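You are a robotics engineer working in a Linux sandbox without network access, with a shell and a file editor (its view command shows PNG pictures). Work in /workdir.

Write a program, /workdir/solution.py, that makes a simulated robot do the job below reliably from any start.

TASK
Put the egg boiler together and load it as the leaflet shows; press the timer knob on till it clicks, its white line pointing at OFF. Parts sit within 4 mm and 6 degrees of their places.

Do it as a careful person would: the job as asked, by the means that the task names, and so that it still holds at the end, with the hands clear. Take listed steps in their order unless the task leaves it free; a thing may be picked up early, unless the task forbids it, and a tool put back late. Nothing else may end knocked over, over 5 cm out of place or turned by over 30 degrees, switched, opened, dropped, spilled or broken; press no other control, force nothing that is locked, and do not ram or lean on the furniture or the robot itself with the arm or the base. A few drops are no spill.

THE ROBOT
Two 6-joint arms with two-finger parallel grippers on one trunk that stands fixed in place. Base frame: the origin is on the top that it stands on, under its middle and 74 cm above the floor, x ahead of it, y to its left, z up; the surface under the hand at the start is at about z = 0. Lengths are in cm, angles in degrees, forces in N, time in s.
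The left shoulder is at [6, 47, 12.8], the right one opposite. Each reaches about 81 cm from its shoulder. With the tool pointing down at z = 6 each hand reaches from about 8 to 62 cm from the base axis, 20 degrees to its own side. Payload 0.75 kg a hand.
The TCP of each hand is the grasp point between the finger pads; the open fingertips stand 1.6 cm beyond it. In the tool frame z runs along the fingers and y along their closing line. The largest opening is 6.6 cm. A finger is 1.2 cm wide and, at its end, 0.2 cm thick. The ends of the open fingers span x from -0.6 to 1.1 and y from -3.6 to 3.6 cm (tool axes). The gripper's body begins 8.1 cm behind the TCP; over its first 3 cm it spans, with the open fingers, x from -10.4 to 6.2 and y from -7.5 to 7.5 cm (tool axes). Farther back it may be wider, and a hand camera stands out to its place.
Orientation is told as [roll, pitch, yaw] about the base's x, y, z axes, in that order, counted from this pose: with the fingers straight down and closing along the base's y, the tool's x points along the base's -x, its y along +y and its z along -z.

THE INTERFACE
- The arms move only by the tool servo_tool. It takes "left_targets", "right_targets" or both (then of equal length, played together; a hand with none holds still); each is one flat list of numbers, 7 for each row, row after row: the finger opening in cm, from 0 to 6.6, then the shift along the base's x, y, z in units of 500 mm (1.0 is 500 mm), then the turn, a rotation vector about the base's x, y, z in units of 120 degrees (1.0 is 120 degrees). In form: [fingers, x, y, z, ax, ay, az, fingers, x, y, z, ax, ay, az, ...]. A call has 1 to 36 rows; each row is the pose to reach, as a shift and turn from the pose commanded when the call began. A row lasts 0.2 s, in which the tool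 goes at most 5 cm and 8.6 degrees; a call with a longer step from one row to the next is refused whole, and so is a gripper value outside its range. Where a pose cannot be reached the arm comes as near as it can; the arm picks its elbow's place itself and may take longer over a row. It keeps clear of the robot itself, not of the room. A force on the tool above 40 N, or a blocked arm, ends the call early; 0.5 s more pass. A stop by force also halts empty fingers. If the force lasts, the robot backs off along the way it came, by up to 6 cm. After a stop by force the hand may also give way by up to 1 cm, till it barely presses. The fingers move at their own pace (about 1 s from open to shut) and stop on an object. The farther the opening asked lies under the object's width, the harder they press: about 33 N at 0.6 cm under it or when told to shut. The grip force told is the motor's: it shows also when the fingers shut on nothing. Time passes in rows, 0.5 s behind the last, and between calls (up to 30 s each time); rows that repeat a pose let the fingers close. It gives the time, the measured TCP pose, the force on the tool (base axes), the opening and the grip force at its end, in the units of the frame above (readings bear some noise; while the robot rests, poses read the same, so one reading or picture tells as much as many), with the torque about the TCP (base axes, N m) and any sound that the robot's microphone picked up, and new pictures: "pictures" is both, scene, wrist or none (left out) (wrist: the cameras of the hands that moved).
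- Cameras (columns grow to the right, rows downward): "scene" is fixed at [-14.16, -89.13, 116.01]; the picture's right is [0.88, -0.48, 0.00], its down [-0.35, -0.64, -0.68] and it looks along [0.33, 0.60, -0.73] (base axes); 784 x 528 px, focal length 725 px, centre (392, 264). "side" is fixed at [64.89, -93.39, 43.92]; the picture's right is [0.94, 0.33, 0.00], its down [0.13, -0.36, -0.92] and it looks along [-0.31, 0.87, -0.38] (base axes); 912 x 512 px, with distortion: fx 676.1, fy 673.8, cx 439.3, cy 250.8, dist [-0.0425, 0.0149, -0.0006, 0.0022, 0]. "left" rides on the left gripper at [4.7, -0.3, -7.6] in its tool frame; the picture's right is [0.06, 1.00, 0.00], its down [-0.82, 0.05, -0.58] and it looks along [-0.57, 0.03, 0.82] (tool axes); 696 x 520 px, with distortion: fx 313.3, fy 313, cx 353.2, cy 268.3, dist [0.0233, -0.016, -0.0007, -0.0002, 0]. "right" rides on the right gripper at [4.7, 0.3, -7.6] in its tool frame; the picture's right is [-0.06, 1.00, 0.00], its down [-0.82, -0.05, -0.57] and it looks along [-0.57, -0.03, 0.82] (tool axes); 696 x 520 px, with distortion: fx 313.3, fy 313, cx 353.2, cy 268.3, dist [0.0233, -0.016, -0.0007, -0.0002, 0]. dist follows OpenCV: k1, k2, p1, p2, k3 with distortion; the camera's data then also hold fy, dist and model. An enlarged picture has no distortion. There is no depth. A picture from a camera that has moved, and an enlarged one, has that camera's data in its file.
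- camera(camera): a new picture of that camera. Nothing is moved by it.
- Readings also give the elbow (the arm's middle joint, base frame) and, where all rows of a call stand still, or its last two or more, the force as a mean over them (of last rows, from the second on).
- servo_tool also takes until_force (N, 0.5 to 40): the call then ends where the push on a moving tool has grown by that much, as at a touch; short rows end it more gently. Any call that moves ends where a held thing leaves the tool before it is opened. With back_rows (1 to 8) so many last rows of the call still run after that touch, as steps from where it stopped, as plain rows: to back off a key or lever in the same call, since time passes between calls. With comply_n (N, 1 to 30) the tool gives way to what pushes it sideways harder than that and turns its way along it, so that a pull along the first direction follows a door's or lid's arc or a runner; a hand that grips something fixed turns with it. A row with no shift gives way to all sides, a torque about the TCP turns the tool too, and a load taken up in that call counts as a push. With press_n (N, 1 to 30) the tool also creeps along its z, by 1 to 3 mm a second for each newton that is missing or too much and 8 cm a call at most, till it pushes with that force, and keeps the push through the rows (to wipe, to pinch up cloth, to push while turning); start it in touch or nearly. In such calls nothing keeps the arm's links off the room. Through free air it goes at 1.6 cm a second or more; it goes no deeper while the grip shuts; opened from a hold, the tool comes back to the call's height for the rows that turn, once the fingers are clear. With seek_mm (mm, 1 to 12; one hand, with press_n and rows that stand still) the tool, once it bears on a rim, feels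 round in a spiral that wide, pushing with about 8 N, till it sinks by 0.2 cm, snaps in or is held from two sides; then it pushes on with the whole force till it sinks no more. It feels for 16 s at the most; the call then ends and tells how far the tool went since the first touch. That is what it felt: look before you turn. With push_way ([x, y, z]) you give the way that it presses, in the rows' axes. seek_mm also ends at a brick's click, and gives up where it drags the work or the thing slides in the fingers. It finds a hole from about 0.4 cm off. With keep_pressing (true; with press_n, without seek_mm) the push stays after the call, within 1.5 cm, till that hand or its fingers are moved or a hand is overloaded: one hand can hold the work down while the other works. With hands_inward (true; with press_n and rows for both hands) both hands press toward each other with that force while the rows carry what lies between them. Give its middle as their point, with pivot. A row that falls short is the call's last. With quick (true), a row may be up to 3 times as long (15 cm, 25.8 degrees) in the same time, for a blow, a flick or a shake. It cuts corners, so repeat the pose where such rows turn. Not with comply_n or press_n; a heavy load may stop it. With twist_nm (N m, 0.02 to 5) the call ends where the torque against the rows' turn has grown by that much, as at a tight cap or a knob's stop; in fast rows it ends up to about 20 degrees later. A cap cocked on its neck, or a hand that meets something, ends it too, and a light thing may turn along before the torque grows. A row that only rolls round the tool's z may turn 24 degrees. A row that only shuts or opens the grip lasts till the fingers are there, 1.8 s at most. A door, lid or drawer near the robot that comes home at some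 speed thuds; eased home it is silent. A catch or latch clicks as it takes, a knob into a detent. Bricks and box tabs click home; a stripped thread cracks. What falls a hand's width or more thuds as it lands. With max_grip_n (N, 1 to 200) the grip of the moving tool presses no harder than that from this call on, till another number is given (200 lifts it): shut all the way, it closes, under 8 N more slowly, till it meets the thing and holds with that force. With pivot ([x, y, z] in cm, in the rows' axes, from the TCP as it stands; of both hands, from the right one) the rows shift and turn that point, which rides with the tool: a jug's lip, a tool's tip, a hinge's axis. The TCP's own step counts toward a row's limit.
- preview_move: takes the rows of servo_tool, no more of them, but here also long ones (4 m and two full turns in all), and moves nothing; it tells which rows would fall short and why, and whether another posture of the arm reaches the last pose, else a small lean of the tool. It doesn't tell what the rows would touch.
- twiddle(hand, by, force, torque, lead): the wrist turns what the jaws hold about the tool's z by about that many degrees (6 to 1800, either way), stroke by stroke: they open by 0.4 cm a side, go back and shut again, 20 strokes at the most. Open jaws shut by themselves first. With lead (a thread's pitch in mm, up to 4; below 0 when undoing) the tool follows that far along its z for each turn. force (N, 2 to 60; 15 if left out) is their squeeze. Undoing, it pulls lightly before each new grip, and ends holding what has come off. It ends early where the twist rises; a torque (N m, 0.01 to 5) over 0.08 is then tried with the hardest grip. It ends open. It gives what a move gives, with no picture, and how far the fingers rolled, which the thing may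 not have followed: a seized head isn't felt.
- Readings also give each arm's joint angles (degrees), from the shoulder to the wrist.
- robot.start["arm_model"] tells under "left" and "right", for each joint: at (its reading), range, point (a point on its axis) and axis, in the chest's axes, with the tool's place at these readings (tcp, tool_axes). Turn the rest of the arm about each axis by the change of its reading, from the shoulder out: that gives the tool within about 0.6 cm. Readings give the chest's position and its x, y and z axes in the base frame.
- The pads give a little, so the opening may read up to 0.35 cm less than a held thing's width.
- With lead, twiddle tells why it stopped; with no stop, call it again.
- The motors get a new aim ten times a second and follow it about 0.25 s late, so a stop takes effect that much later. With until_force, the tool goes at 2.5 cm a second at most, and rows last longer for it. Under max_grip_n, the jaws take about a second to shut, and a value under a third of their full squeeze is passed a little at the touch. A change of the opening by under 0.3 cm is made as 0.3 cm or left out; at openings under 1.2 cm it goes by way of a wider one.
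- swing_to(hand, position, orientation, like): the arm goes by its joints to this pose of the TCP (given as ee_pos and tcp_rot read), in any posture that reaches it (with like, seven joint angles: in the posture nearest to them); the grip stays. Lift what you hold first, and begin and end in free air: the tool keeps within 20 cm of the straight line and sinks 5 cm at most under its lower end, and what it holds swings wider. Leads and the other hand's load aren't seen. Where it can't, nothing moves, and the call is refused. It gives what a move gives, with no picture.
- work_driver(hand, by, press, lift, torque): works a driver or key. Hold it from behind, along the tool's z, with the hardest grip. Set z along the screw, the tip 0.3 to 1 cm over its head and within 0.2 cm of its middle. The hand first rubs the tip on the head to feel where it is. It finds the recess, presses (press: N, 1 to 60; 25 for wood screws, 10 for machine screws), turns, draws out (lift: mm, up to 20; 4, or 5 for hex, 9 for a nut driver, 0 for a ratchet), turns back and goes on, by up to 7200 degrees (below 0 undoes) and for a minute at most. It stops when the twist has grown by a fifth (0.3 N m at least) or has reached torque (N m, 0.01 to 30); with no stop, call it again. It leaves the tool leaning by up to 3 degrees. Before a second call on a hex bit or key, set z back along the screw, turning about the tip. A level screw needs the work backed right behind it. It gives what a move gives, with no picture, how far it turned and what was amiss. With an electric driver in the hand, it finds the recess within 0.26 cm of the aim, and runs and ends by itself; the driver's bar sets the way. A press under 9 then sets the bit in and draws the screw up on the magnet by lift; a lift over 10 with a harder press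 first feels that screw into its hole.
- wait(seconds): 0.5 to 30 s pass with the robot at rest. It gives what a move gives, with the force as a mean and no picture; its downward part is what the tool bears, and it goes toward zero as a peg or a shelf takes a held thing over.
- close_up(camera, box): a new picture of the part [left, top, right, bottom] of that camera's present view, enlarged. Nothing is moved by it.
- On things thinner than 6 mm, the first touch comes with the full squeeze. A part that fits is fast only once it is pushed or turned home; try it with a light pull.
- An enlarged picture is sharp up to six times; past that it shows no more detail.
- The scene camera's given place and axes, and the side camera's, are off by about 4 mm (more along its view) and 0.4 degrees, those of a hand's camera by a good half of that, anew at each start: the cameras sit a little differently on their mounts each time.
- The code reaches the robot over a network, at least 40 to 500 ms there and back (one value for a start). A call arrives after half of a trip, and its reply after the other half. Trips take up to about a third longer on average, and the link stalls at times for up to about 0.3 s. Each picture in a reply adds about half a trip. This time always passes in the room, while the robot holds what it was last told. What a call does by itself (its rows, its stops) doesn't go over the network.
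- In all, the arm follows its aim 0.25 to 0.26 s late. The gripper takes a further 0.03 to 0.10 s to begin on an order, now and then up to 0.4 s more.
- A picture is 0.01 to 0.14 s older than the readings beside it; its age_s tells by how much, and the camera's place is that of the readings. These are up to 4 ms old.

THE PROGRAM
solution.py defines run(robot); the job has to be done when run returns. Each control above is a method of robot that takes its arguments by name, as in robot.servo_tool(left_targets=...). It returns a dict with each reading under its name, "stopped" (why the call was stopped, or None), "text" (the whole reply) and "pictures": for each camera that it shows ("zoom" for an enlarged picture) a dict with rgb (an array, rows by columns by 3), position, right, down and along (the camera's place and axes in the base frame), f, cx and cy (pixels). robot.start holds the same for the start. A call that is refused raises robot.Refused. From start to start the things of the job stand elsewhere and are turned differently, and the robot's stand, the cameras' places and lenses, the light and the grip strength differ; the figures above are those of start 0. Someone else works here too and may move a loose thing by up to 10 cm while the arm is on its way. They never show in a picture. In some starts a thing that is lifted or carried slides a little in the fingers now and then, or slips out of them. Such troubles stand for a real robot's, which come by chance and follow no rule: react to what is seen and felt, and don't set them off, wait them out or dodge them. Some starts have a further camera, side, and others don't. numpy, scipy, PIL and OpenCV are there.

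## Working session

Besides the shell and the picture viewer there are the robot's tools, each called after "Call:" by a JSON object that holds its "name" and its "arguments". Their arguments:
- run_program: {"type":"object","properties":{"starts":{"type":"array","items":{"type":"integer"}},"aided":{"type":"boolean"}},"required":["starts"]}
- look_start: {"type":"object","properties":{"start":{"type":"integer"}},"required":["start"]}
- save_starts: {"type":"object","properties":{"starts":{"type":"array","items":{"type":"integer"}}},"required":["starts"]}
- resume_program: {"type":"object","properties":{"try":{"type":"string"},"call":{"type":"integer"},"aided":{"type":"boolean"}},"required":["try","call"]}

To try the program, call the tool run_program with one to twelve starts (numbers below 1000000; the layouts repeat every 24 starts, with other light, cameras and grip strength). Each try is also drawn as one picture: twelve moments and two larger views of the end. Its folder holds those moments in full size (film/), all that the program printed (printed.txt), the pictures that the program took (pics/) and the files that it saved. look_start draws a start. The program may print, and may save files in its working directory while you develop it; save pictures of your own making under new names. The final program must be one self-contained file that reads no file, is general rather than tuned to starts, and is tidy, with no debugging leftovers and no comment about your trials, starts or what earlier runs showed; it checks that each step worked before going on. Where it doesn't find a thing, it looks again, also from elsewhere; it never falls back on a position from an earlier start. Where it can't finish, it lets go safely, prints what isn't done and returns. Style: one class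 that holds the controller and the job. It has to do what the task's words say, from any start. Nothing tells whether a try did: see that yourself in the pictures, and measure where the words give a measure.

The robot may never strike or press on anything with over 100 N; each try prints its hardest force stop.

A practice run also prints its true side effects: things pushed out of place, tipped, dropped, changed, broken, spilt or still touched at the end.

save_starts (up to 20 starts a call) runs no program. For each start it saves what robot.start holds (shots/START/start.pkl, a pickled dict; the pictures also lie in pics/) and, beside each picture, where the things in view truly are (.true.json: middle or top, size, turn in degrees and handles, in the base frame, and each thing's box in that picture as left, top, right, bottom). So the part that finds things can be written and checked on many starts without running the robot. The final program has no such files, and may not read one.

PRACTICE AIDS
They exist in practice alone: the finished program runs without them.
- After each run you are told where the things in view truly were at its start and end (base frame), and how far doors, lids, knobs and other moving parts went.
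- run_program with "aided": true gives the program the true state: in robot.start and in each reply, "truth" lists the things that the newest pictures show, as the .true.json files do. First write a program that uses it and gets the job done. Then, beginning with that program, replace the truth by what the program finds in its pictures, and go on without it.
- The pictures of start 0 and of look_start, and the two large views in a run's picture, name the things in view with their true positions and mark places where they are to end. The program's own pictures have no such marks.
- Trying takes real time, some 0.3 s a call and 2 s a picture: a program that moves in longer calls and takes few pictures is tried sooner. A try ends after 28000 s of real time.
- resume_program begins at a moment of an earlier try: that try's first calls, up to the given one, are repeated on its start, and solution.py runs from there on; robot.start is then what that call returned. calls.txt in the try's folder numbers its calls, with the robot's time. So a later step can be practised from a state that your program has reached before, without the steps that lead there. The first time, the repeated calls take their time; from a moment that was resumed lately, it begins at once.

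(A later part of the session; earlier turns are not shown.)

Call:
{"name": "run_program", "arguments": {"starts": [12,7,17,0,3,20,1,23,10,5], "aided": true}}

```text
start 12: the program ran to its end; ended at 685 s after 477 calls; force stops 0; side effects: none; picture: runs/018_start12/film.png
truly, at the start (base frame, cm): egg boiler base middle [35.1, -0.1, 3.9], turned -86.0 degrees; water dish middle [27.3, -36.9, 1.6], turned 22.0 degrees; red egg rack middle [29.5, 19.2, 3.4], turned -90.0 degrees; white egg middle [19.5, 37.0, 2.9], turned 175.0 degrees; white egg middle [32.0, 40.1, 4.3], turned -90.0 degrees; white egg middle [21.5, 30.5, 3.7], turned -92.0 degrees; white egg middle [32.1, 33.3, 4.3], turned -90.0 degrees; steam ring middle [53.5, 38.8, 4.0], turned 51.0 degrees; white cup rack middle [28.3, -20.4, 3.1], turned -90.0 degrees; poaching cup middle [41.8, 16.7, 2.2], turned -119.0 degrees; poaching cup middle [50.2, 15.3, 2.2], turned -90.0 degrees; boiler lid middle [52.5, -40.8, 4.8], turned -129.0 degrees; timer knob middle [51.3, -17.3, 1.7], turned -57.0 degrees; green drying board middle [37.7, 27.7, 1.2], turned -90.0 degrees; green drying board middle [36.6, -28.5, 0.4], turned -90.0 degrees; egg boiler leaflet middle [65.7, 0.6, 13.3], turned -89.0 degrees
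truly, at the end (base frame, cm): egg boiler base middle [35.0, -0.2, 3.9], turned -85.0 degrees; water dish middle [37.6, 0.0, 4.8], turned 26.0 degrees; red egg rack middle [37.6, 0.1, 9.6], turned -85.0 degrees; white egg middle [40.4, 3.5, 9.2], turned -100.0 degrees; white egg middle [34.2, 3.0, 9.2], turned -125.0 degrees; white egg middle [40.9, -2.7, 9.2], turned 57.0 degrees; white egg middle [34.7, -3.2, 9.2], turned 114.0 degrees; steam ring middle [37.6, 0.0, 10.4], turned 25.0 degrees; white cup rack middle [37.5, 0.0, 15.3], turned -84.0 degrees; poaching cup middle [37.9, -4.0, 13.6], turned -133.0 degrees; poaching cup middle [37.1, 4.1, 13.6], turned -115.0 degrees; boiler lid middle [37.7, 0.0, 17.2], turned -74.0 degrees; timer knob middle [26.8, -1.0, 3.9], turned -85.0 degrees; red napkin middle [30.8, -57.1, 2.1], its own corners [[31.3, -55.2, 0.1], [40.4, -59.5, 0.2], [37.2, -49.0, 0.1], [20.7, -53.4, 0.1]], 33% lying open; green drying board middle [36.6, -28.5, 0.4], turned -90.0 degrees; green drying board middle [37.7, 27.7, 1.2], turned -90.0 degrees
.34 TRUE [-0.21  0.04 17.2 ] tilt 0 yaw 11.0
[476 z191] travel left [25.98 43.   27.79] q [-11. -19.  96.   0. 102.   2.] miss [ 0.43 -0.14 -0.96] 4.2s cpu 0.0
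[477 z191] travel right [ 25.98 -43.    27.79] q [ 11. -19.  95.   1. 103.   1.] miss [ 0.35  0.2  -1.11] 3.5s cpu 0.0
The egg boiler is put together and loaded.
offsets {'left': array([ 0.24,  0.28, -0.54, -0.31,  0.13, -2.32]), 'right': array([ 0.58,  0.2 , -0.4 , -1.74, -0.62, -1.08])}
real 1114 s {'servo_tool': 726, 'close_up': 218}

start 7: the program ran to its end; ended at 645 s after 474 calls; force stops 0; side effects: none; picture: runs/018_start7/film.png
truly, at the start (base frame, cm): egg boiler base middle [40.3, 5.0, 3.9], turned -87.0 degrees; water dish middle [27.4, -31.3, 1.6], turned 17.0 degrees; red egg rack middle [29.3, 24.5, 3.4], turned -90.0 degrees; white egg middle [25.1, 45.4, 4.3], turned -90.0 degrees; white egg middle [31.9, 45.4, 4.3], turned -90.0 degrees; white egg middle [25.1, 38.6, 4.3], turned -90.0 degrees; white egg middle [31.9, 38.6, 4.3], turned -90.0 degrees; steam ring middle [55.2, 41.6, 4.1], turned 35.0 degrees; white cup rack middle [27.1, -14.7, 3.1], turned -88.0 degrees; poaching cup middle [43.5, 26.0, 2.2], turned -90.0 degrees; poaching cup middle [50.4, 22.9, 2.2], turned 92.0 degrees; boiler lid middle [43.2, -30.0, 5.0], turned -88.0 degrees; timer knob middle [40.0, -9.5, 1.7], turned -63.0 degrees; red napkin middle [30.8, -52.2, 2.1], its own corners [[31.3, -50.2, 0.1], [40.4, -54.6, 0.2], [37.1, -44.0, 0.1], [20.7, -48.4, 0.1]], 33% lying open; green drying board middle [35.5, -22.7, 0.4], turned -88.0 degrees; green drying board middle [37.5, 33.0, 1.2], turned -90.0 degrees
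truly, at the end (base frame, cm): egg boiler base middle [40.1, 4.8, 3.9], turned -85.0 degrees; water dish middle [42.5, 5.0, 4.8], turned 52.0 degrees; red egg rack middle [42.7, 4.9, 9.6], turned -84.0 degrees; white egg middle [39.3, 7.7, 9.1], turned -114.0 degrees; white egg middle [45.5, 8.3, 9.2], turned 176.0 degrees; white egg middle [39.9, 1.5, 9.2], turned 134.0 degrees; white egg middle [46.1, 2.1, 9.2], turned -167.0 degrees; steam ring middle [42.7, 5.1, 10.4], turned 20.0 degrees; white cup rack middle [42.7, 5.1, 15.3], turned -85.0 degrees; poaching cup middle [42.2, 9.2, 13.6], turned -115.0 degrees; poaching cup middle [43.0, 1.1, 13.6], turned 64.0 degrees; boiler lid middle [42.8, 5.0, 17.2], turned -93.0 degrees; timer knob middle [31.8, 4.0, 3.9], turned -85.0 degrees; red napkin middle [30.8, -52.2, 2.1], its own corners [[31.3, -50.2, 0.1], [40.4, -54.6, 0.2], [37.1, -44.0, 0.1], [20.7, -48.4, 0.1]], 33% lying open; green drying board middle [37.5, 33.0, 1.2], turned -90.0 degrees; green drying board middle [35.5, -22.7, 0.4], turned -88.0 degrees
0.32 TRUE [-0.21  0.04 17.2 ] tilt 0 yaw -8.0
[473 z190] travel left [26.   43.01 27.81] q [-10. -19.  95.  -2. 102.   2.] miss [ 0.3  -0.05 -1.27] 3.7s cpu 0.0
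[474 z190] travel right [ 26.   -42.99  27.81] q [ 11. -19.  95.   0. 100.  -1.] miss [ 0.32  0.26 -1.5 ] 3.5s cpu 0.0
The egg boiler is put together and loaded.
offsets {'left': array([-1.09,  0.24, -0.18,  2.39,  0.21, -0.81]), 'right': array([-0.16,  0.16, -0.47, -0.35,  2.2 ,  0.68])}
real 985 s {'servo_tool': 651, 'close_up': 195}

start 17: the program ran to its end; ended at 1008 s after 707 calls; force stops 0; side effects: none; picture: runs/018_start17/film.png
truly, at the start (base frame, cm): egg boiler base middle [35.8, -0.2, 3.9], turned 83.0 degrees; water dish middle [27.5, -38.0, 1.6], turned -90.0 degrees; red egg rack middle [29.3, 19.5, 3.4], turned -90.0 degrees; white egg middle [15.1, 35.3, 2.2], turned -83.0 degrees; white egg middle [31.9, 40.4, 4.3], turned -90.0 degrees; white egg middle [17.6, 28.8, 2.9], turned -29.0 degrees; white egg middle [31.9, 33.6, 4.3], turned -90.0 degrees; steam ring middle [48.4, 41.0, 4.1], turned -118.0 degrees; white cup rack middle [29.3, -19.8, 3.1], turned -90.0 degrees; poaching cup middle [40.8, 20.0, 2.2], turned 174.0 degrees; poaching cup middle [50.0, 15.5, 2.2], turned -90.0 degrees; boiler lid middle [50.7, -32.1, 5.0], turned -170.0 degrees; timer knob middle [51.0, -19.4, 1.7], turned -82.0 degrees; green drying board middle [37.5, 28.0, 1.2], turned -90.0 degrees; green drying board middle [37.5, -28.0, 0.4], turned -90.0 degrees; egg boiler leaflet middle [66.6, 1.4, 13.3], turned -89.0 degrees
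truly, at the end (base frame, cm): egg boiler base middle [35.7, -0.5, 3.9], turned 81.0 degrees; water dish middle [33.1, -0.1, 4.8], turned -59.0 degrees; red egg rack middle [33.4, -0.2, 9.6], turned -99.0 degrees; white egg middle [35.9, -3.8, 9.2], turned -24.0 degrees; white egg middle [30.8, 3.4, 9.2], turned -139.0 degrees; white egg middle [36.9, 2.4, 9.2], turned 34.0 degrees; white egg middle [29.8, -2.8, 9.2], turned -48.0 degrees; steam ring middle [33.3, -0.2, 10.4], turned -179.0 degrees; white cup rack middle [33.1, -0.2, 15.3], turned -103.0 degrees; poaching cup middle [32.3, -4.2, 13.6], turned -3.0 degrees; poaching cup middle [34.0, 3.7, 13.6], turned -129.0 degrees; boiler lid middle [33.3, -0.2, 17.2], turned -129.0 degrees; timer knob middle [43.9, -1.9, 3.9], turned 83.0 degrees; red napkin middle [30.8, -57.2, 2.1], its own corners [[31.3, -55.2, 0.1], [40.4, -59.6, 0.2], [37.1, -49.0, 0.1], [20.7, -53.4, 0.1]], 33% lying open; green drying board middle [37.5, 28.0, 1.2], turned -90.0 degrees; green drying board middle [37.5, -28.0, 0.4], turned -90.0 degrees
3 TRUE [ 0.08 -0.08 17.2 ] tilt 0 yaw 150.0
[705 z275] travel left [26.   43.   27.79] q [-12. -18.  95.   0. 101.   5.] miss [ 0.27  0.05 -0.68] 4.2s cpu 0.0
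[706 z275] travel right [ 26.   -43.    27.79] q [ 12. -18.  95.  -2. 100.  -3.] miss [ 0.34  0.19 -1.15] 3.5s cpu 0.0
The egg boiler is put together and loaded.
offsets {'left': array([ 0.11, -0.11,  0.01, -0.26,  0.54, -5.45]), 'right': array([-1.36, -0.18, -0.25,  2.01,  2.12,  2.89])}
real 1783 s {'servo_tool': 1261, 'close_up': 299}

start 0: the program ran to its end; ended at 757 s after 539 calls; force stops 0; side effects: none; picture: runs/018_start0/film.png
truly, at the start (base frame, cm): egg boiler base middle [37.0, 0.0, 3.9], turned -90.0 degrees; water dish middle [26.2, -39.7, 1.6], turned 11.0 degrees; red egg rack middle [29.3, 19.5, 3.4], turned -90.0 degrees; white egg middle [19.3, 47.0, 2.1], turned -174.0 degrees; white egg middle [31.9, 40.4, 4.3], turned -90.0 degrees; white egg middle [17.3, 30.6, 2.2], turned 89.0 degrees; white egg middle [31.9, 33.6, 4.3], turned -90.0 degrees; steam ring middle [50.9, 42.9, 4.0], turned -137.0 degrees; white cup rack middle [27.4, -19.5, 3.1], turned -90.0 degrees; poaching cup middle [43.5, 21.0, 2.2], turned -90.0 degrees; poaching cup middle [45.2, 13.2, 2.2], turned 102.0 degrees; boiler lid middle [50.6, -36.0, 5.0], turned 55.0 degrees; timer knob middle [40.7, -12.2, 1.7], turned -37.0 degrees; green drying board middle [37.5, 28.0, 1.2], turned -90.0 degrees; green drying board middle [35.7, -27.7, 0.4], turned -90.0 degrees; egg boiler leaflet middle [66.6, -1.6, 13.3], turned -90.0 degrees
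truly, at the end (base frame, cm): egg boiler base middle [36.9, 0.0, 3.9], turned -90.0 degrees; water dish middle [39.5, 0.0, 4.8], turned 81.0 degrees; red egg rack middle [39.6, -0.1, 9.6], turned -90.0 degrees; white egg middle [36.5, -3.1, 9.2], turned 93.0 degrees; white egg middle [36.5, 3.1, 9.2], turned -126.0 degrees; white egg middle [42.7, -3.2, 9.2], turned 165.0 degrees; white egg middle [42.7, 3.0, 9.2], turned -128.0 degrees; steam ring middle [39.5, 0.0, 10.4], turned 172.0 degrees; white cup rack middle [39.4, 0.0, 15.3], turned -91.0 degrees; poaching cup middle [39.6, 4.1, 13.6], turned -123.0 degrees; poaching cup middle [39.4, -4.0, 13.6], turned 121.0 degrees; boiler lid middle [39.6, -0.1, 17.2], turned 97.0 degrees; timer knob middle [28.7, 0.0, 3.9], turned -90.0 degrees; red napkin middle [30.8, -57.2, 2.1], its own corners [[31.3, -55.2, 0.1], [40.4, -59.6, 0.2], [37.1, -49.0, 0.1], [20.7, -53.4, 0.1]], 33% lying open; green drying board middle [37.5, 28.0, 1.2], turned -90.0 degrees; green drying board middle [35.7, -27.7, 0.4], turned -90.0 degrees
isfit 0.37 TRUE [-0.2  0.1 17.2] tilt 0 yaw -173.0
[538 z211] travel left [26.  43.  27.8] q [-12. -18.  95.   1. 102.   2.] miss [ 0.37 -0.15 -0.84] 4.0s cpu 0.0
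[539 z211] travel right [ 26.  -43.   27.8] q [ 12. -18.  95.  -3. 102.   4.] miss [ 0.37  0.05 -1.28] 3.6s cpu 0.0
The egg boiler is put together and loaded.
offsets {'left': array([ 0.54, -0.07,  0.06, -0.69,  0.03, -1.45]), 'right': array([-0.91, -0.24, -0.04,  2.56, -0.23, -4.17])}
real 1249 s {'servo_tool': 852, 'close_up': 236}

start 3: the program ran to its end; ended at 804 s after 436 calls; force stops 0; side effects: none; picture: runs/018_start3/film.png
truly, at the start (base frame, cm): egg boiler base middle [37.0, 0.0, 3.9], turned -90.0 degrees; water dish middle [25.4, -40.3, 1.6], turned 2.0 degrees; red egg rack middle [28.5, 19.3, 3.4], turned -92.0 degrees; white egg middle [16.8, 35.2, 2.2], turned -90.0 degrees; white egg middle [31.8, 40.1, 4.3], turned -92.0 degrees; white egg middle [24.8, 33.5, 4.3], turned -92.0 degrees; white egg middle [31.6, 33.3, 4.3], turned -92.0 degrees; steam ring middle [48.9, 39.0, 4.1], turned 15.0 degrees; white cup rack middle [27.5, -20.4, 3.1], turned -88.0 degrees; poaching cup middle [42.8, 20.3, 2.2], turned -92.0 degrees; poaching cup middle [49.1, 14.6, 2.2], turned -92.0 degrees; boiler lid middle [43.8, -35.5, 5.0], turned -88.0 degrees; timer knob middle [39.1, -17.7, 1.7], turned 68.0 degrees; green drying board middle [37.0, 27.5, 1.2], turned -92.0 degrees; green drying board middle [36.0, -28.3, 0.4], turned -88.0 degrees; egg boiler leaflet middle [66.5, 5.2, 13.3], turned -90.0 degrees
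truly, at the end (base frame, cm): egg boiler base middle [36.7, -0.4, 3.9], turned -87.0 degrees; water dish middle [39.3, -0.2, 4.8], turned 85.0 degrees; red egg rack middle [39.4, -0.3, 9.6], turned -88.0 degrees; white egg middle [42.6, -3.3, 9.2], turned -162.0 degrees; white egg middle [36.1, 2.7, 9.2], turned -156.0 degrees; white egg middle [42.3, 2.9, 9.1], turned -148.0 degrees; white egg middle [36.4, -3.5, 9.1], turned 122.0 degrees; steam ring middle [39.2, -0.2, 10.4], turned -21.0 degrees; white cup rack middle [39.1, -0.1, 15.3], turned -85.0 degrees; poaching cup middle [38.8, 4.0, 13.6], turned -118.0 degrees; poaching cup middle [39.5, -4.2, 13.6], turned -107.0 degrees; boiler lid middle [39.2, -0.3, 17.2], turned -64.0 degrees; timer knob middle [28.5, -0.9, 3.9], turned -85.0 degrees; red napkin middle [30.8, -57.2, 2.1], its own corners [[31.3, -55.2, 0.1], [40.4, -59.6, 0.2], [37.1, -49.0, 0.1], [20.7, -53.4, 0.1]], 33% lying open; green drying board middle [37.0, 27.5, 1.2], turned -92.0 degrees; green drying board middle [36.0, -28.3, 0.4], turned -88.0 degrees
.27 TRUE [-0.    0.03 17.2 ] tilt 0 yaw 23.0
[435 z180] travel left [26.   42.99 27.82] q [-12. -18.  95.   1. 101.   1.] miss [ 0.27 -0.15 -0.78] 5.4s cpu 0.0
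[436 z180] travel right [ 26.   -43.01  27.82] q [  9. -19.  95.   3. 103.   2.] miss [ 0.37  0.23 -1.06] 3.7s cpu 0.0
The egg boiler is put together and loaded.
offsets {'left': array([ 0.94, -0.41,  0.24, -0.95,  1.11, -0.63]), 'right': array([ 1.44,  0.19, -0.57, -2.61, -1.12, -2.31])}
real 1299 s {'servo_tool': 825, 'close_up': 297}

start 20: the program ran to its end; ended at 737 s after 423 calls; force stops 0; side effects: none; picture: runs/018_start20/film.png
truly, at the start (base frame, cm): egg boiler base middle [36.9, -0.5, 3.9], turned -90.0 degrees; water dish middle [24.8, -38.8, 1.6], turned -119.0 degrees; red egg rack middle [29.3, 19.5, 3.4], turned -90.0 degrees; white egg middle [17.9, 37.3, 2.9], turned -142.0 degrees; white egg middle [31.9, 40.4, 4.3], turned -90.0 degrees; white egg middle [18.3, 29.5, 2.9], turned 80.0 degrees; white egg middle [31.9, 33.6, 4.3], turned -90.0 degrees; steam ring middle [43.5, 37.4, 4.2], turned -90.0 degrees; white cup rack middle [31.0, -18.4, 3.1], turned -5.0 degrees; poaching cup middle [43.5, 21.0, 2.2], turned -90.0 degrees; poaching cup middle [50.0, 15.5, 2.2], turned -90.0 degrees; boiler lid middle [50.3, -32.1, 5.0], turned 92.0 degrees; timer knob middle [52.4, -15.3, 1.7], turned -57.0 degrees; green drying board middle [37.5, 28.0, 1.2], turned -90.0 degrees; green drying board middle [37.5, -28.0, 0.4], turned -90.0 degrees; egg boiler leaflet middle [66.8, 2.1, 13.3], turned -90.0 degrees
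truly, at the end (base frame, cm): egg boiler base middle [36.7, -0.7, 3.9], turned -88.0 degrees; water dish middle [39.2, -0.7, 4.8], turned -116.0 degrees; red egg rack middle [39.4, -0.6, 9.6], turned -88.0 degrees; white egg middle [36.2, 2.4, 9.2], turned 49.0 degrees; white egg middle [42.4, 2.6, 9.2], turned 162.0 degrees; white egg middle [36.3, -3.8, 9.2], turned -69.0 degrees; white egg middle [42.5, -3.6, 9.2], turned 175.0 degrees; steam ring middle [39.3, -0.5, 10.4], turned -147.0 degrees; white cup rack middle [39.4, -0.5, 15.3], turned 92.0 degrees; poaching cup middle [39.2, 3.7, 13.6], turned -117.0 degrees; poaching cup middle [39.5, -4.6, 13.6], turned -108.0 degrees; boiler lid middle [39.4, -0.4, 17.2], turned 124.0 degrees; timer knob middle [28.5, -1.0, 3.9], turned -88.0 degrees; red napkin middle [30.8, -57.2, 2.1], its own corners [[31.3, -55.2, 0.1], [40.4, -59.6, 0.2], [37.1, -49.0, 0.1], [20.7, -53.4, 0.1]], 33% lying open; green drying board middle [37.5, 28.0, 1.2], turned -90.0 degrees; green drying board middle [37.5, -28.0, 0.4], turned -90.0 degrees
6 TRUE [-0.21 -0.21 17.2 ] tilt 0 yaw -148.0
[422 z171] travel left [25.99 43.   27.79] q [-13. -18.  96.   2. 100.   2.] miss [ 0.46  0.08 -0.72] 5.2s cpu 0.0
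[423 z171] travel right [ 25.99 -43.    27.79] q [ 10. -19.  95.   3. 102.  -2.] miss [ 0.41  0.21 -1.17] 3.7s cpu 0.0
The egg boiler is put together and loaded.
offsets {'left': array([ 0.81, -0.13, -0.1 , -1.62,  2.01, -1.28]), 'right': array([ 1.15,  0.13, -0.03, -2.8 ,  0.28,  2.08])}
real 1086 s {'servo_tool': 715, 'close_up': 249}

start 1: the program ran to its end; ended at 825 s after 613 calls; force stops 0; side effects: none; picture: runs/018_start1/film.png
truly, at the start (base frame, cm): egg boiler base middle [37.0, 0.0, 3.9], turned -90.0 degrees; water dish middle [27.8, -35.3, 1.6], turned 160.0 degrees; red egg rack middle [30.6, 19.9, 3.4], turned -94.0 degrees; white egg middle [18.9, 42.4, 2.9], turned -30.0 degrees; white egg middle [31.9, 40.4, 4.3], turned -90.0 degrees; white egg middle [17.6, 16.5, 2.9], turned -104.0 degrees; white egg middle [31.9, 33.6, 4.3], turned -90.0 degrees; steam ring middle [51.5, 41.7, 4.0], turned -95.0 degrees; white cup rack middle [29.3, -19.8, 3.1], turned -90.0 degrees; poaching cup middle [43.5, 21.0, 2.2], turned -90.0 degrees; poaching cup middle [50.0, 15.5, 2.2], turned -90.0 degrees; boiler lid middle [51.2, -31.7, 5.0], turned 97.0 degrees; timer knob middle [51.3, 3.4, 0.9], turned 2.0 degrees; red napkin middle [30.8, -57.2, 2.1], its own corners [[31.3, -55.2, 0.1], [40.4, -59.6, 0.2], [37.1, -49.0, 0.1], [20.7, -53.4, 0.1]], 33% lying open; green drying board middle [37.5, -28.0, 0.4], turned -90.0 degrees; green drying board middle [37.5, 28.0, 1.2], turned -90.0 degrees
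truly, at the end (base frame, cm): egg boiler base middle [36.9, 0.0, 3.9], turned -90.0 degrees; water dish middle [39.4, 0.0, 4.8], turned 131.0 degrees; red egg rack middle [39.6, 0.0, 9.6], turned -92.0 degrees; white egg middle [36.6, 3.2, 9.2], turned 140.0 degrees; white egg middle [42.8, 3.0, 9.2], turned -179.0 degrees; white egg middle [42.6, -3.2, 9.1], turned -122.0 degrees; white egg middle [36.4, -3.0, 9.2], turned -40.0 degrees; steam ring middle [39.5, 0.0, 10.4], turned -133.0 degrees; white cup rack middle [39.5, 0.0, 15.3], turned -89.0 degrees; poaching cup middle [39.3, 4.1, 13.6], turned -120.0 degrees; poaching cup middle [39.5, -4.1, 13.6], turned -121.0 degrees; boiler lid middle [39.6, 0.0, 17.2], turned 127.0 degrees; timer knob middle [28.7, -0.1, 3.9], turned -89.0 degrees; red napkin middle [30.8, -57.2, 2.1], its own corners [[31.3, -55.2, 0.1], [40.4, -59.6, 0.2], [37.1, -49.0, 0.1], [20.7, -53.4, 0.1]], 33% lying open; green drying board middle [37.5, 28.0, 1.2], turned -90.0 degrees; green drying board middle [37.5, -28.0, 0.4], turned -90.0 degrees
0.25 TRUE [-0.2  0.  17.2] tilt 0 yaw -143.0
[612 z284] travel left [25.99 43.   27.8 ] q [-11. -18.  95.  -2. 101.   2.] miss [ 0.28 -0.12 -0.83] 4.0s cpu 0.0
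[613 z284] travel right [ 25.99 -43.    27.8 ] q [ 12. -18.  95.  -2. 102.  -1.] miss [ 0.33  0.06 -1.15] 3.4s cpu 0.0
The egg boiler is put together and loaded.
offsets {'left': array([-0.12, -0.  ,  0.19,  1.94,  0.57, -1.17]), 'right': array([-0.13, -0.09, -0.51,  1.54, -0.39,  1.32])}
real 1219 s {'servo_tool': 780, 'close_up': 281}

start 23: the program ran to its end; ended at 677 s after 349 calls; force stops 0; side effects: none; picture: runs/018_start23/film.png
truly, at the start (base frame, cm): egg boiler base middle [38.6, 1.2, 3.9], turned 92.0 degrees; water dish middle [27.5, -38.0, 1.6], turned -90.0 degrees; red egg rack middle [29.3, 19.5, 3.4], turned -90.0 degrees; white egg middle [19.0, 37.2, 2.9], turned 107.0 degrees; white egg middle [31.9, 40.4, 4.3], turned -90.0 degrees; white egg middle [15.1, 15.3, 2.9], turned 40.0 degrees; white egg middle [38.8, 29.0, 2.9], turned -88.0 degrees; steam ring middle [56.2, 33.9, 4.0], turned 178.0 degrees; white cup rack middle [26.8, -19.6, 3.1], turned 92.0 degrees; poaching cup middle [43.5, 21.0, 2.2], turned -90.0 degrees; poaching cup middle [50.0, 15.5, 2.2], turned -90.0 degrees; boiler lid middle [54.9, -36.9, 4.9], turned 52.0 degrees; timer knob middle [50.0, -11.8, 1.7], turned 118.0 degrees; green drying board middle [37.5, 28.0, 1.2], turned -90.0 degrees; green drying board middle [37.5, -28.0, 0.4], turned -90.0 degrees; egg boiler leaflet middle [66.5, -1.6, 13.3], turned -88.0 degrees
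truly, at the end (base frame, cm): egg boiler base middle [38.6, 1.2, 3.9], turned 92.0 degrees; water dish middle [27.5, -38.0, 1.6], turned -90.0 degrees; red egg rack middle [29.3, 19.5, 3.4], turned -90.0 degrees; white egg middle [19.0, 37.2, 2.9], turned 107.0 degrees; white egg middle [31.9, 40.4, 4.3], turned -90.0 degrees; white egg middle [15.1, 15.3, 2.9], turned 40.0 degrees; white egg middle [38.8, 29.0, 2.9], turned -88.0 degrees; steam ring middle [56.2, 33.9, 4.0], turned 178.0 degrees; white cup rack middle [26.8, -19.6, 3.1], turned 92.0 degrees; poaching cup middle [43.5, 21.0, 2.2], turned -90.0 degrees; poaching cup middle [50.0, 15.5, 2.2], turned -90.0 degrees; boiler lid middle [54.9, -36.9, 4.9], turned 52.0 degrees; timer knob middle [18.0, 0.6, 0.9], turned 29.0 degrees; red napkin middle [30.8, -57.2, 2.1], its own corners [[31.3, -55.2, 0.1], [40.4, -59.6, 0.2], [37.1, -49.0, 0.1], [20.7, -53.4, 0.1]], 33% lying open; green drying board middle [37.5, 28.0, 1.2], turned -90.0 degrees; green drying board middle [37.5, -28.0, 0.4], turned -90.0 degrees
 travel left [26.01 43.01 27.81] q [-11. -17.  95.  -4. 100.  -1.] miss [-0.04  0.12 -0.52] 5.7s cpu 0.0
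[349 z150] travel right [ 26.01 -42.99  27.81] q [ 11. -18.  94.  -2. 105.  -4.] miss [ 0.37  0.19 -1.43] 3.8s cpu 0.0
Not in place: knob, dish, egg rack, egg 1, egg 2, egg 3, egg 4, ring, cup rack, cup 1, cup 2, lid.
offsets {'left': array([-0.44, -0.21,  0.08,  4.05,  1.62,  0.16]), 'right': array([ 0.22, -0.3 ,  0.1 ,  2.15, -2.88,  3.54])}
real 904 s {'servo_tool': 512, 'close_up': 189}

start 10: the program ran to its end; ended at 1816 s after 800 calls; force stops 0; side effects: eb egg1 broken; picture: runs/018_start10/film.png
truly, at the start (base frame, cm): egg boiler base middle [38.9, -1.9, 3.9], turned -91.0 degrees; water dish middle [26.5, -38.5, 1.6], turned -90.0 degrees; red egg rack middle [29.1, 19.6, 3.4], turned -91.0 degrees; white egg middle [18.8, 44.6, 2.0], turned -110.0 degrees; white egg middle [34.2, 48.4, 2.2], turned -154.0 degrees; white egg middle [25.1, 33.7, 4.3], turned -91.0 degrees; white egg middle [31.9, 33.6, 4.3], turned -91.0 degrees; steam ring middle [50.9, 43.7, 3.9], turned 77.0 degrees; white cup rack middle [28.4, -20.3, 3.1], turned -90.0 degrees; poaching cup middle [43.3, 20.9, 2.2], turned -91.0 degrees; poaching cup middle [49.8, 15.3, 2.2], turned -91.0 degrees; boiler lid middle [53.6, -34.9, 5.0], turned 100.0 degrees; timer knob middle [39.9, -15.5, 1.7], turned -107.0 degrees; red napkin middle [30.8, -57.2, 2.1], its own corners [[31.3, -55.2, 0.1], [40.4, -59.6, 0.2], [37.1, -49.0, 0.1], [20.7, -53.4, 0.1]], 33% lying open; green drying board middle [36.6, -28.5, 0.4], turned -90.0 degrees; green drying board middle [37.4, 28.0, 1.2], turned -91.0 degrees
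truly, at the end (base frame, cm): egg boiler base middle [38.7, -2.1, 3.9], turned -89.0 degrees; water dish middle [41.3, -2.1, 4.8], turned -99.0 degrees; red egg rack middle [41.4, -2.0, 9.6], turned -91.0 degrees; white egg middle [38.2, -5.0, 9.2], turned 67.0 degrees; white egg middle [-821.0, -7.3, -6073.6], turned -130.0 degrees; white egg middle [25.1, 33.7, 4.3], turned -91.0 degrees; white egg middle [31.9, 33.6, 4.3], turned -91.0 degrees; steam ring middle [50.9, 43.7, 3.9], turned 77.0 degrees; white cup rack middle [28.4, -20.3, 3.1], turned -90.0 degrees; poaching cup middle [43.3, 20.9, 2.2], turned -91.0 degrees; poaching cup middle [49.8, 15.3, 2.2], turned -91.0 degrees; boiler lid middle [53.6, -34.9, 5.0], turned 100.0 degrees; timer knob middle [30.5, -2.2, 3.9], turned -92.0 degrees; red napkin middle [30.8, -57.2, 2.1], its own corners [[31.3, -55.2, 0.1], [40.4, -59.6, 0.2], [37.1, -49.0, 0.1], [20.7, -53.4, 0.1]], 33% lying open; green drying board middle [37.4, 28.0, 1.2], turned -91.0 degrees; green drying board middle [36.6, -28.5, 0.4], turned -90.0 degrees
0.32, 0.26, 0.34] 
[800 z381] travel right [ 25.99 -43.02  27.79] q [ 13. -18.  96.  -4. 102.   2.] miss [ 0.18 -0.02 -0.13] 6.0s cpu 0.0
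[800 z381] MISSING egg 4
Trying again: the egg 4 is nowhere to be seen.
Stopping: the egg 4 could not be seated.
Not in place: egg 1, egg 2, egg 4, ring, cup rack, cup 1, cup 2, lid.
offsets {'left': array([ 1.03,  0.15, -0.04, -1.31,  0.91,  0.87]), 'right': array([-0.76,  0.19, -0.15,  3.12, -1.04, -1.66])}
real 2382 s {'servo_tool': 1390, 'close_up': 483}

start 5: the program ran to its end; ended at 905 s after 553 calls; force stops 0; side effects: none; picture: runs/018_start5/film.png
truly, at the start (base frame, cm): egg boiler base middle [36.4, -0.1, 3.9], turned -93.0 degrees; water dish middle [25.8, -38.4, 1.6], turned -88.0 degrees; red egg rack middle [29.3, 19.5, 3.4], turned -90.0 degrees; white egg middle [16.1, 37.1, 2.2], turned -89.0 degrees; white egg middle [31.9, 40.4, 4.3], turned -90.0 degrees; white egg middle [16.5, 29.7, 2.9], turned 33.0 degrees; white egg middle [31.9, 33.6, 4.3], turned -90.0 degrees; steam ring middle [50.4, 41.3, 4.0], turned -142.0 degrees; white cup rack middle [26.8, -20.2, 3.1], turned -88.0 degrees; poaching cup middle [43.5, 21.0, 2.2], turned -90.0 degrees; poaching cup middle [50.0, 15.5, 2.2], turned -90.0 degrees; boiler lid middle [50.5, -42.3, 4.7], turned 118.0 degrees; timer knob middle [37.6, -17.1, 1.7], turned -13.0 degrees; green drying board middle [37.5, 28.0, 1.2], turned -90.0 degrees; green drying board middle [35.4, -28.0, 0.4], turned -88.0 degrees; egg boiler leaflet middle [66.1, 4.6, 13.3], turned -92.0 degrees
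truly, at the end (base frame, cm): egg boiler base middle [42.6, 1.2, 3.9], turned -92.0 degrees; water dish middle [45.2, 1.1, 4.8], turned -90.0 degrees; red egg rack middle [45.1, 1.1, 9.6], turned -92.0 degrees; white egg middle [48.1, -2.2, 9.2], turned 51.0 degrees; white egg middle [42.1, 4.3, 9.2], turned -161.0 degrees; white egg middle [48.3, 4.0, 9.2], turned 171.0 degrees; white egg middle [42.0, -1.9, 9.2], turned 118.0 degrees; steam ring middle [45.2, 1.1, 10.4], turned 176.0 degrees; white cup rack middle [45.3, 1.0, 15.3], turned -91.0 degrees; poaching cup middle [45.4, 5.1, 13.6], turned -110.0 degrees; poaching cup middle [45.2, -3.1, 13.6], turned -111.0 degrees; boiler lid middle [45.3, 1.0, 17.2], turned -176.0 degrees; timer knob middle [34.4, 1.5, 3.9], turned -93.0 degrees; red napkin middle [30.8, -57.2, 2.1], its own corners [[31.3, -55.2, 0.1], [40.4, -59.6, 0.2], [37.1, -49.0, 0.1], [20.7, -53.4, 0.1]], 33% lying open; green drying board middle [37.5, 28.0, 1.2], turned -90.0 degrees; green drying board middle [35.4, -28.0, 0.4], turned -88.0 degrees
35 TRUE [-0.21  0.11 17.2 ] tilt 0 yaw -84.0
[551 z211] travel left [25.99 42.98 27.8 ] q [-10. -19.  96.  -4. 102.  -2.] miss [ 0.45 -0.14 -0.77] 4.5s cpu 0.0
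[552 z211] travel right [ 25.99 -43.02  27.8 ] q [ 10. -18.  94.   1. 103.  -0.] miss [ 0.31  0.23 -1.48] 3.8s cpu 0.0
The egg boiler is put together and loaded.
offsets {'left': array([-1.61,  0.43, -0.19,  4.3 , -0.76,  2.28]), 'right': array([ 0.45, -0.01, -0.11, -1.45, -0.22, -0.28])}
real 1401 s {'servo_tool': 954, 'close_up': 288}
```

```bash
cd /workdir; for s in 12 7 17 0 3 20 1 5; do echo "== $s"; grep -E "INSTALL|MOVE|LOCATE|Trying|Stopping|FOLLOW|MISSING|Error" runs/018_start$s/printed.txt | sed -E 's/ call [0-9]+ clock.*//; s/ z[0-9]+\]/]/' | cut -c1-110 | tr '\n' ';' ; echo; done
```

```text
== 12
[46] INSTALL knob;[46] MOVE knob;[70] FOLLOW True ['heard: snap'];[81] INSTALL dish;[81] MOVE dish;[109] INSTALL egg rack;[109] MOVE egg rack;[136] INSTALL egg;[136] MOVE egg 2;[178] MOVE egg 2;Trying again: the egg 2 is not seen in the fingers.;[194] LOCATE egg 2;[199] MOVE egg 2;[231] MOVE egg 1;[263] MOVE egg 4;[287] MOVE egg 3;[314] INSTALL ring;[314] MOVE ring;[343] INSTALL cup rack;[343] MOVE cup rack;[375] INSTALL cup;[375] MOVE cup 1;[406] MOVE cup 2;[436] INSTALL lid;[436] MOVE lid;
== 7
[42] INSTALL knob;[42] MOVE knob;[70] FOLLOW True ['heard: snap'];[82] INSTALL dish;[82] MOVE dish;[110] INSTALL egg rack;[110] MOVE egg rack;[140] INSTALL egg;[140] MOVE egg 1;[167] MOVE egg 3;[199] MOVE egg 2;[224] MOVE egg 4;[252] INSTALL ring;[252] MOVE ring;[282] INSTALL cup rack;[282] MOVE cup rack;Trying again: the boiler is not where it was.;[302] LOCATE cup rack;[308] MOVE cup rack;Trying again: the boiler is not where it was.;[329] LOCATE cup rack;[335] MOVE cup rack;Trying again: the boiler is not where it was.;[352] LOCATE cup rack;[358] MOVE cup rack;[389] INSTALL cup;[389] MOVE cup 2;[416] MOVE cup 1;[442] INSTALL lid;[442] MOVE lid;
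== 17
[47] INSTALL knob;[47] MOVE knob;Trying again: 33 is not a number from 1 to 30.;[94] LOCATE knob;[102] MOVE knob;[117] FOLLOW True ['right hand out of reach, approached as far as the arm can: row 6 (row 6: the arm is stretc;[134] FOLLOW True ['heard: snap'];[142] FOLLOW False [];Trying again: the right arm was stopped: None.;[144] LOCATE knob;[150] INSTALL dish;[150] MOVE dish;[178] INSTALL egg rack;[178] MOVE egg rack;[207] INSTALL egg;[207] MOVE egg 4;[237] MOVE egg 4;[267] MOVE egg 1;[299] MOVE egg 3;[325] MOVE egg 2;[354] INSTALL ring;[354] MOVE ring;[383] INSTALL cup rack;[383] MOVE cup rack;Trying again: the cup rack is not where it was.;[388] LOCATE cup rack;[397] MOVE cup rack;[436] INSTALL cup;[436] MOVE cup 1;[469] MOVE cup 1;[500] MOVE cup 1;[529] MOVE cup 1;[554] MOVE cup 2;[585] MOVE cup 1;[613] MOVE cup 2;[643] MOVE cup 1;[674] INSTALL lid;[674] MOVE lid;
== 0
[45] INSTALL knob;[45] MOVE knob;Trying again: the knob does not go in.;[103] LOCATE knob;[109] MOVE knob;[139] FOLLOW True ['heard: snap'];[151] INSTALL dish;[151] MOVE dish;[180] INSTALL egg rack;[180] MOVE egg rack;[214] INSTALL egg;[214] MOVE egg 4;[243] MOVE egg 4;[277] MOVE egg 3;[306] MOVE egg 3;[334] MOVE egg 1;[360] MOVE egg 2;[391] INSTALL ring;[391] MOVE ring;[422] INSTALL cup rack;[422] MOVE cup rack;[447] INSTALL cup;[447] MOVE cup 2;[473] MOVE cup 1;[505] INSTALL lid;[505] MOVE lid;
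== 3
[46] INSTALL knob;[46] MOVE knob;[73] FOLLOW True ['heard: snap'];[85] INSTALL dish;[85] MOVE dish;[114] INSTALL egg rack;[114] MOVE egg rack;[152] INSTALL egg;[152] MOVE egg 4;[184] MOVE egg 4;[213] MOVE egg 2;[244] MOVE egg 1;[268] MOVE egg 3;[297] INSTALL ring;[297] MOVE ring;[323] INSTALL cup rack;[323] MOVE cup rack;[353] INSTALL cup;[353] MOVE cup 2;[377] MOVE cup 1;[406] INSTALL lid;[406] MOVE lid;
== 20
[46] INSTALL knob;[46] MOVE knob;[75] FOLLOW True ['heard: snap'];[87] INSTALL dish;[87] MOVE dish;[116] INSTALL egg rack;[116] MOVE egg rack;[146] INSTALL egg;[146] MOVE egg 2;Trying again: the egg 2 is not where it was.;[153] LOCATE egg 2;[159] MOVE egg 2;[189] MOVE egg 1;[219] MOVE egg 3;[243] MOVE egg 4;[274] INSTALL ring;[274] MOVE ring;[301] INSTALL cup rack;[301] MOVE cup rack;[333] INSTALL cup;[333] MOVE cup 2;[363] MOVE cup 1;[388] INSTALL lid;[388] MOVE lid;
== 1
[43] MISSING knob;[43] INSTALL knob;[43] LOCATE knob;[71] MISSING knob;Trying again: the knob is nowhere to be seen.;[71] LOCATE knob;[111] MISSING knob;Trying again: the knob is nowhere to be seen.;[111] LOCATE knob;[143] MISSING knob;Trying again: the knob is nowhere to be seen.;[143] LOCATE knob;[171] MISSING knob;Trying again: the knob is nowhere to be seen.;[171] LOCATE knob;[215] MOVE knob;[254] MOVE knob;[279] FOLLOW True ['heard: snap'];[287] INSTALL dish;[287] MOVE dish;[318] INSTALL egg rack;[318] MOVE egg rack;[346] INSTALL egg;[346] MOVE egg 3;[371] MOVE egg 1;[400] MOVE egg 2;[436] MOVE egg 4;[469] INSTALL ring;[469] MOVE ring;[500] INSTALL cup rack;[500] MOVE cup rack;[527] INSTALL cup;[527] MOVE cup 2;[555] MOVE cup 1;[585] INSTALL lid;[585] MOVE lid;
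== 5
[44] INSTALL knob;[44] MOVE knob;Trying again: 33 is not a number from 1 to 30.;[78] LOCATE knob;[86] MOVE knob;Trying again: the boiler is not where it was.;[111] LOCATE knob;[123] LOCATE base;[126] MOVE knob;[177] FOLLOW True ['heard: snap'];[189] INSTALL dish;[189] MOVE dish;[217] INSTALL egg rack;[217] MOVE egg rack;[248] INSTALL egg;[248] MOVE egg 3;[277] MOVE egg 3;[309] MOVE egg 1;[343] MOVE egg 4;[373] MOVE egg 2;[404] INSTALL ring;[404] MOVE ring;[429] INSTALL cup rack;[429] MOVE cup rack;[457] INSTALL cup;[457] MOVE cup 2;[489] MOVE cup 1;[519] INSTALL lid;[519] MOVE lid;
```

```bash
cd /workdir; grep -vE "track|find " runs/018_start23/printed.txt | sed -n '/INSTALL/,$p' | cut -c1-210 | head -90
```

```text
[42 z27] INSTALL knob call 42 clock 85.5
[42 z27] MOVE knob
[42 z27] ROUTE knob right z [ 0.11  0.05 -0.99] y [-0.45  0.89 -0.  ] stop [ 50.35 -11.16   2.  ]
[43 z27] travel left [33.11 18.09 23.09] q [-46.  -4. 105.  -5.  39.   1.] miss [-0.07  0.2   0.41] 6.4s cpu 0.0
[44 z27] travel right [ 49.87 -11.38   9.21] q [39. 53. 44. -4. 80. 10.] miss [0.09 0.15 1.17] 4.0s cpu 0.0
[49 z28] glide (0.25,) [1.66 0.57 0.4  0.3  0.06] left [-0.   -0.06 -0.02] [ 0.19  0.12 -0.22] F [-1.7, -2.0, -5.4]
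[51 z29] glide () [1.62 0.09] left [ 0.01 -0.06 -0.09] [-0.45  0.31 -0.18] F [2.0, 1.4, 3.6]
[52 z29] fingers (0, 200) 2.68 33.5
[53 z29] glide (1,) [1.8  0.44] left [0.16 0.17 0.57] [ 1.04 -0.78  0.05] F [0.8, 0.1, -5.9]
[54 z30]   in hand: shift [-0.16 -0.03  0.04] turn [-0.05  3.91  0.07] | knob in base [ 13.53 -13.45   3.21] turn [-1.85  4.07 26.03]
[55 z30] travel right [18.23  1.72  5.34] q [75. 37. 76. -0. 58. -9.] miss [ 0.01 -0.1  -0.78] 6.1s cpu 0.2
[57 z32]   in hand: shift [-0.22 -0.03  0.12] turn [-0.1   3.95  0.08] | knob in base [-18.03   0.87   3.7 ] turn [ 1.12 -0.03 78.1 ] TRUE [-18.18   0.82   4.7 ] tilt 4 yaw 77.0
[58 z32] glide (0.3, 1, 0.6) [0.88] left [-0.16  0.06 -0.07] [-0.15  0.15 -0.24] F [0.9, 1.6, 3.7]
[60 z34]   in hand: shift [-0.26 -0.03  0.18] turn [-0.23  4.14 -0.09] | knob in base [-17.84   0.63   2.31] turn [-0.   -0.05 78.25] TRUE [-17.99   0.52   3.4 ] tilt 4 yaw 77.0
[64 z34] glide (0.1, 5, 0.6) [0.64 0.32 0.47 0.15 0.07] left [-0.05  0.01  0.04] [-0.04  0.2   0.  ] F [-0.4, -0.2, -6.6]
[65 z34] glide (0, 1, 0.6) [0.7] left [ 0.   -0.11 -0.17] [-0.46  0.09 -0.26] F [0.0, 2.1, 3.9]
[67 z36]   in hand: shift [-0.29 -0.03  0.22] turn [-0.3   3.74 -0.12] | knob in base [-18.     0.82   0.23] turn [ 0.64 -0.75 78.15] TRUE [-18.19   0.62   1.4 ] tilt 4 yaw 77.0
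[71 z36] glide (0.07, 4, 0.6) [0.24 0.12 0.15 0.09] left [0.12 0.02 0.01] [ 0.02 -0.32  0.14] F [3.0, 11.6, -2.5]
[72 z36] fingers (3.5,) 3.48 0.0
[73 z36] glide (1, 2) [2.47 0.19] left [-0.17  0.06  0.05] [0.33 0.25 0.47] F [-0.9, -0.7, -6.2]
[74 z36] travel right [41.58 -4.86 22.75] q [50. 39. 43. -2. 82. -3.] miss [-0.29 -0.19  0.13] 3.2s cpu 0.0
[76 z38]   placed: knob in base [-18.01   0.64  -0.01] turn [ 0.02 -0.06 77.87] misfit inf TRUE [-18.3    0.43   0.9 ] tilt 0 yaw 77.0
[77 z38] travel right [ 34.88 -12.86  22.07] q [49.  5. 97. -2. 40. -4.] miss [-0.31 -0.09  0.11] 4.4s cpu 0.0
[79 z40]   placed: knob in base [-18.01   0.64  -0.01] turn [ 0.02 -0.06 77.87] misfit inf TRUE [-18.3    0.43   0.9 ] tilt 0 yaw 77.0
[80 z40] travel right [40.08 -6.61 26.01] q [50. 34. 45. -2. 84. -4.] miss [ 0.25 -0.66  0.77] 4.1s cpu 0.0
[82 z42]   placed: knob in base [-18.01   0.64  -0.01] turn [ 0.02 -0.06 77.87] misfit inf TRUE [-18.3    0.43   0.9 ] tilt 0 yaw 77.0
[82 z42] LOCATE knob
[83 z42] travel left [17.29  6.71 29.43] q [-73.  27.  45.  -4. 106.   0.] miss [-0.47  0.23 -0.17] 4.6s cpu 0.0
[85 z43] travel left [ 7.47  8.3  27.08] q [-95.  13.  70.  11.  90. -64.] miss [-0.05  0.11 -0.17] 4.0s cpu 0.0
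[87 z44] travel left [24.92 12.28 27.08] q [-54.  15.  68. -19.  91.  64.] miss [0.16 0.08 0.29] 5.4s cpu 0.0
[89 z46] MOVE knob
[89 z46] ROUTE knob left z [ 0.05  0.18 -0.98] y [ 0.98 -0.17  0.02]  [17.73  0.86  0.21]
[90 z46] travel right [ 33.81 -14.12  23.21] q [49.  1. 98. -1. 43. -5.] miss [ 0.03 -0.08 -0.01] 19.1s cpu 0.0
[91 z46] travel left [17.34 -0.75  7.24] q [-78.  49.  54.   1.  86.  21.] miss [ 0.02 -0.18  0.55] 3.1s cpu 0.0
[92 z47] LOCATE knob
[93 z47] travel left [16.91  6.03 29.43] q [-75.  29.  43.  -3. 108.   0.] miss [-0.02  0.41  0.04] 3.7s cpu 0.0
[95 z49] ROUTE knob right z [ 0.  0. -1.] y [-0.78  0.63  0.  ] stop [12.41  2.05 -0.04]
[96 z49] travel left [33.06 18.16 23.09] q [-46.  -6. 104.  -4.  39.   1.] miss [ 0.02 -0.06 -0.72] 15.2s cpu 0.0
[97 z49] travel right [12.62  2.31  7.19] q [83. 43. 64. -3. 77. 28.] miss [0.15 0.33 0.41] 3.2s cpu 0.0
[100 z50] glide (0.25,) [1.64 0.34 0.13] left [-0.11 -0.04  0.11] [ 0.32 -0.06  0.12] F [1.1, 7.9, -2.9]
[102 z51] glide () [1.37 0.08] left [-0.02 -0.01 -0.13] [-0.22 -0.03  0.16] F [0.8, 0.2, 3.0]
[103 z51] fingers (0, 200) 2.7 33.1
[104 z51] glide (1,) [1.8  0.25] left [0.03 0.12 0.36] [ 0.28 -0.01  0.04] F [0.6, -1.3, -5.9]
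[105 z52]   in hand: shift [-0.01 -0.04  0.03] turn [ 0.15 -0.98  0.05] | knob in base [-23.56   1.19   2.21] turn [-2.37  2.04 77.68]
[106 z52] travel right [18.17  6.02  5.33] q [ 76.  56.  43.  -1.  85. -17.] miss [-0.15 -0.06 -0.06] 3.7s cpu 0.0
[108 z54]   in hand: shift [-0.01 -0.04  0.04] turn [ 0.18 -0.94  0.24] | knob in base [-17.72   4.75   3.05] turn [  1.02   0.89 117.2 ] TRUE [-17.65   4.71   4.2 ] tilt 3 yaw 118.0
[109 z54] glide (0.3, 1, 0.6) [0.47] left [-0.4   0.28  0.68] [ 0.61 -0.08  0.05] F [4.2, 17.5, -0.7]
[111 z56]   in hand: shift [-0.01 -0.04  0.05] turn [-0.03 -1.14 -0.02] | knob in base [-17.44   4.38   1.61] turn [  0.06   0.55 117.7 ] TRUE [-17.46   4.3    2.9 ] tilt 2 yaw 118.0
[116 z56] glide (0.1, 5, 0.6) [0.53 0.35 0.37 0.19 0.23] left [-0.12  0.1  -0.08] [ 0.31 -0.12  0.03] F [2.2, 10.6, -1.2]
[117 z56] glide (0, 1, 0.6) [0.78] left [ 0.07 -0.07  0.  ] [0.2  0.26 0.07] F [0.1, -0.5, 2.9]
[119 z58]   in hand: shift [-0.01 -0.04  0.05] turn [-0.01 -1.36  0.04] | knob in base [-17.86   4.76   0.09] turn [ -0.28  -0.23 117.37] TRUE [-17.95   4.72   1.3 ] tilt 2 yaw 118.0
[121 z58] glide (0.07, 4, 0.6) [0.1  0.18 0.03] left [-0.02 -0.   -0.04] [ 0.1  -0.18 -0.11] F [-1.6, -6.1, -4.0]
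[122 z58] fingers (3.5,) 3.51 0.1
[123 z58] glide (1, 2) [2.4  0.24] left [0.02 0.17 0.28] [ 0.29  0.08 -0.02] F [-1.5, -0.6, -5.8]
[124 z58] travel right [41.52 -4.72 22.74] q [50. 39. 43. -3. 82. -3.] miss [ 0.08 -0.51 -0.1 ] 4.1s cpu 0.2
[126 z60]   placed: knob in base [-17.82   4.69  -0.  ] turn [ -0.    -0.05 117.53] misfit inf TRUE [-17.75   4.61   0.9 ] tilt 0 yaw 113.0
[127 z60] travel right [ 34.85 -12.73  22.06] q [50.  4. 97. -2. 41. -4.] miss [ 0.11  0.12 -0.42] 4.3s cpu 0.0
[129 z62]   placed: knob in base [-17.82   4.69  -0.  ] turn [ -0.    -0.05 117.53] misfit inf TRUE [-17.75   4.61   0.9 ] tilt 0 yaw 113.0
[130 z62] travel right [40.05 -6.47 26.01] q [50. 34. 44. -2. 85. -3.] miss [ 0.1  -0.13 -0.02] 4.2s cpu 0.0
[132 z64]   placed: knob in base [-17.82   4.69  -0.  ] turn [ -0.    -0.05 117.53] misfit inf TRUE [-17.75   4.61   0.9 ] tilt 0 yaw 113.0
[132 z64] LOCATE knob
[133 z64] travel left [17.84  8.29 29.77] q [-73.  28.  42.  -4. 112.  -0.] miss [-0.01  0.53 -0.24] 4.8s cpu 0.0
[135 z66] MOVE knob
[135 z66] ROUTE knob left z [-0.08  0.15 -0.98] y [ 0.89  0.45 -0.  ]  [18.41  5.61  0.03]
[136 z66] travel right [ 33.79 -13.98  23.2 ] q [49.  1. 98. -2. 44. -4.] miss [-0.04  0.31 -0.89] 16.9s cpu 0.0
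[137 z66] travel left [19.15  4.2   7.08] q [-72.  41.  68.  -6.  80.  -9.] miss [-0.01 -0.22  0.34] 2.9s cpu 0.0
[141 z67] glide (0.25,) [1.48 0.51 0.5  0.06] left [-0.02  0.05  0.04] [-0.13  0.09 -0.33] F [-2.4, 9.3, 0.4]
[144 z68] glide () [1.46 0.13 0.05] left [ 0.04 -0.02  0.03] [-0.04 -0.05  0.34] F [-0.4, -4.1, 3.3]
[145 z68] fingers (0, 200) 2.68 33.0
[146 z68] glide (1,) [1.8  0.09] left [-0.04 -0.02  0.13] [-0.21  0.06 -0.39] F [-0.3, 0.4, -6.0]
[147 z69]   in hand: shift [-0.08  0.01 -0.2 ] turn [-0.59 -0.09 -0.69] | knob in base [-17.58   4.63   2.75] turn [ -0.58  -0.63 114.08]
[148 z69] FOLLOW False ['left hand out of reach, approached as far as the arm can: row 23 (row 23: the arm is stretched; short by 2.0 cm and 0.0 degrees)']
Trying again: the left arm was stopped: None.
[149 z69] glide (1, 1) [1.2] left [ 0.76 -0.84  0.83] [-0.25 -0.32  0.09] F [-2.1, 1.2, -5.6]
[150 z69] travel left [18.46  5.24  4.78] q [-72.  40.  72.  -5.  78.  -8.] miss [ 0.05 -0.52 -0.46] 5.9s cpu 0.1
[152 z69] glide (0.2, 2, 0.6) [2.07 0.26] left [ 0.19  0.06 -0.05] [ 0.36 -0.09 -0.05] F [2.4, -8.6, 5.0]
[153 z69] fingers (4,) 3.98 0.1
[154 z69] glide (1, 2) [2.45 0.54] left [-0.02 -0.25  0.8 ] [-0.92 -0.35 -0.43] F [0.4, -0.7, -6.1]
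[154 z69] LOCATE knob
[155 z69] travel left [17.8   8.19 29.78] q [-72.  28.  42.  -5. 113.   0.] miss [-0.06  0.34 -0.09] 3.0s cpu 0.0
[158 z71] travel left [42.2   8.23 23.46] q [-46.  38.  40.  -4.  84.   0.] miss [-0.47  0.18 -0.58] 4.9s cpu 0.0
[160 z73] MOVE knob
[160 z73] ROUTE knob right z [-0.01  0.01 -1.  ] y [-0.81 -0.59  0.  ] stop [18.22  5.55 -0.05]
[161 z73] travel left [33.01 18.25 23.1 ] q [-46.  -6. 105.  -5.  38.   1.] miss [ 0.24 -0.04 -0.06] 16.0s cpu 0.0
[162 z73] travel right [18.06  5.77  7.18] q [ 76.  52.  47.  -0.  84. -53.] miss [0.12 0.41 0.2 ] 4.2s cpu 0.0
[165 z74] glide (0.25,) [1.8  0.28 0.16] left [ 0.04 -0.12  0.17] [-0.17  0.11 -0.15] F [4.3, 19.8, -0.3]
[168 z75] glide () [1.32 0.2  0.07] left [-0.    0.06 -0.05] [ 0.11 -0.11  0.06] F [-4.1, -16.2, 1.1]
[169 z75] fingers (0, 200) 2.65 32.7
[170 z75] glide (1,) [1.8  0.33] left [ 0.03 -0.05  0.54] [ 0.61 -0.28 -0.21] F [-0.1, -1.2, -6.1]
[171 z76]   in hand: shift [-0.1  -0.02 -0.12] turn [ 0.23 -1.12  0.41] | knob in base [-18.01   4.65   2.05] turn [ -1.83   2.29 113.59]
```

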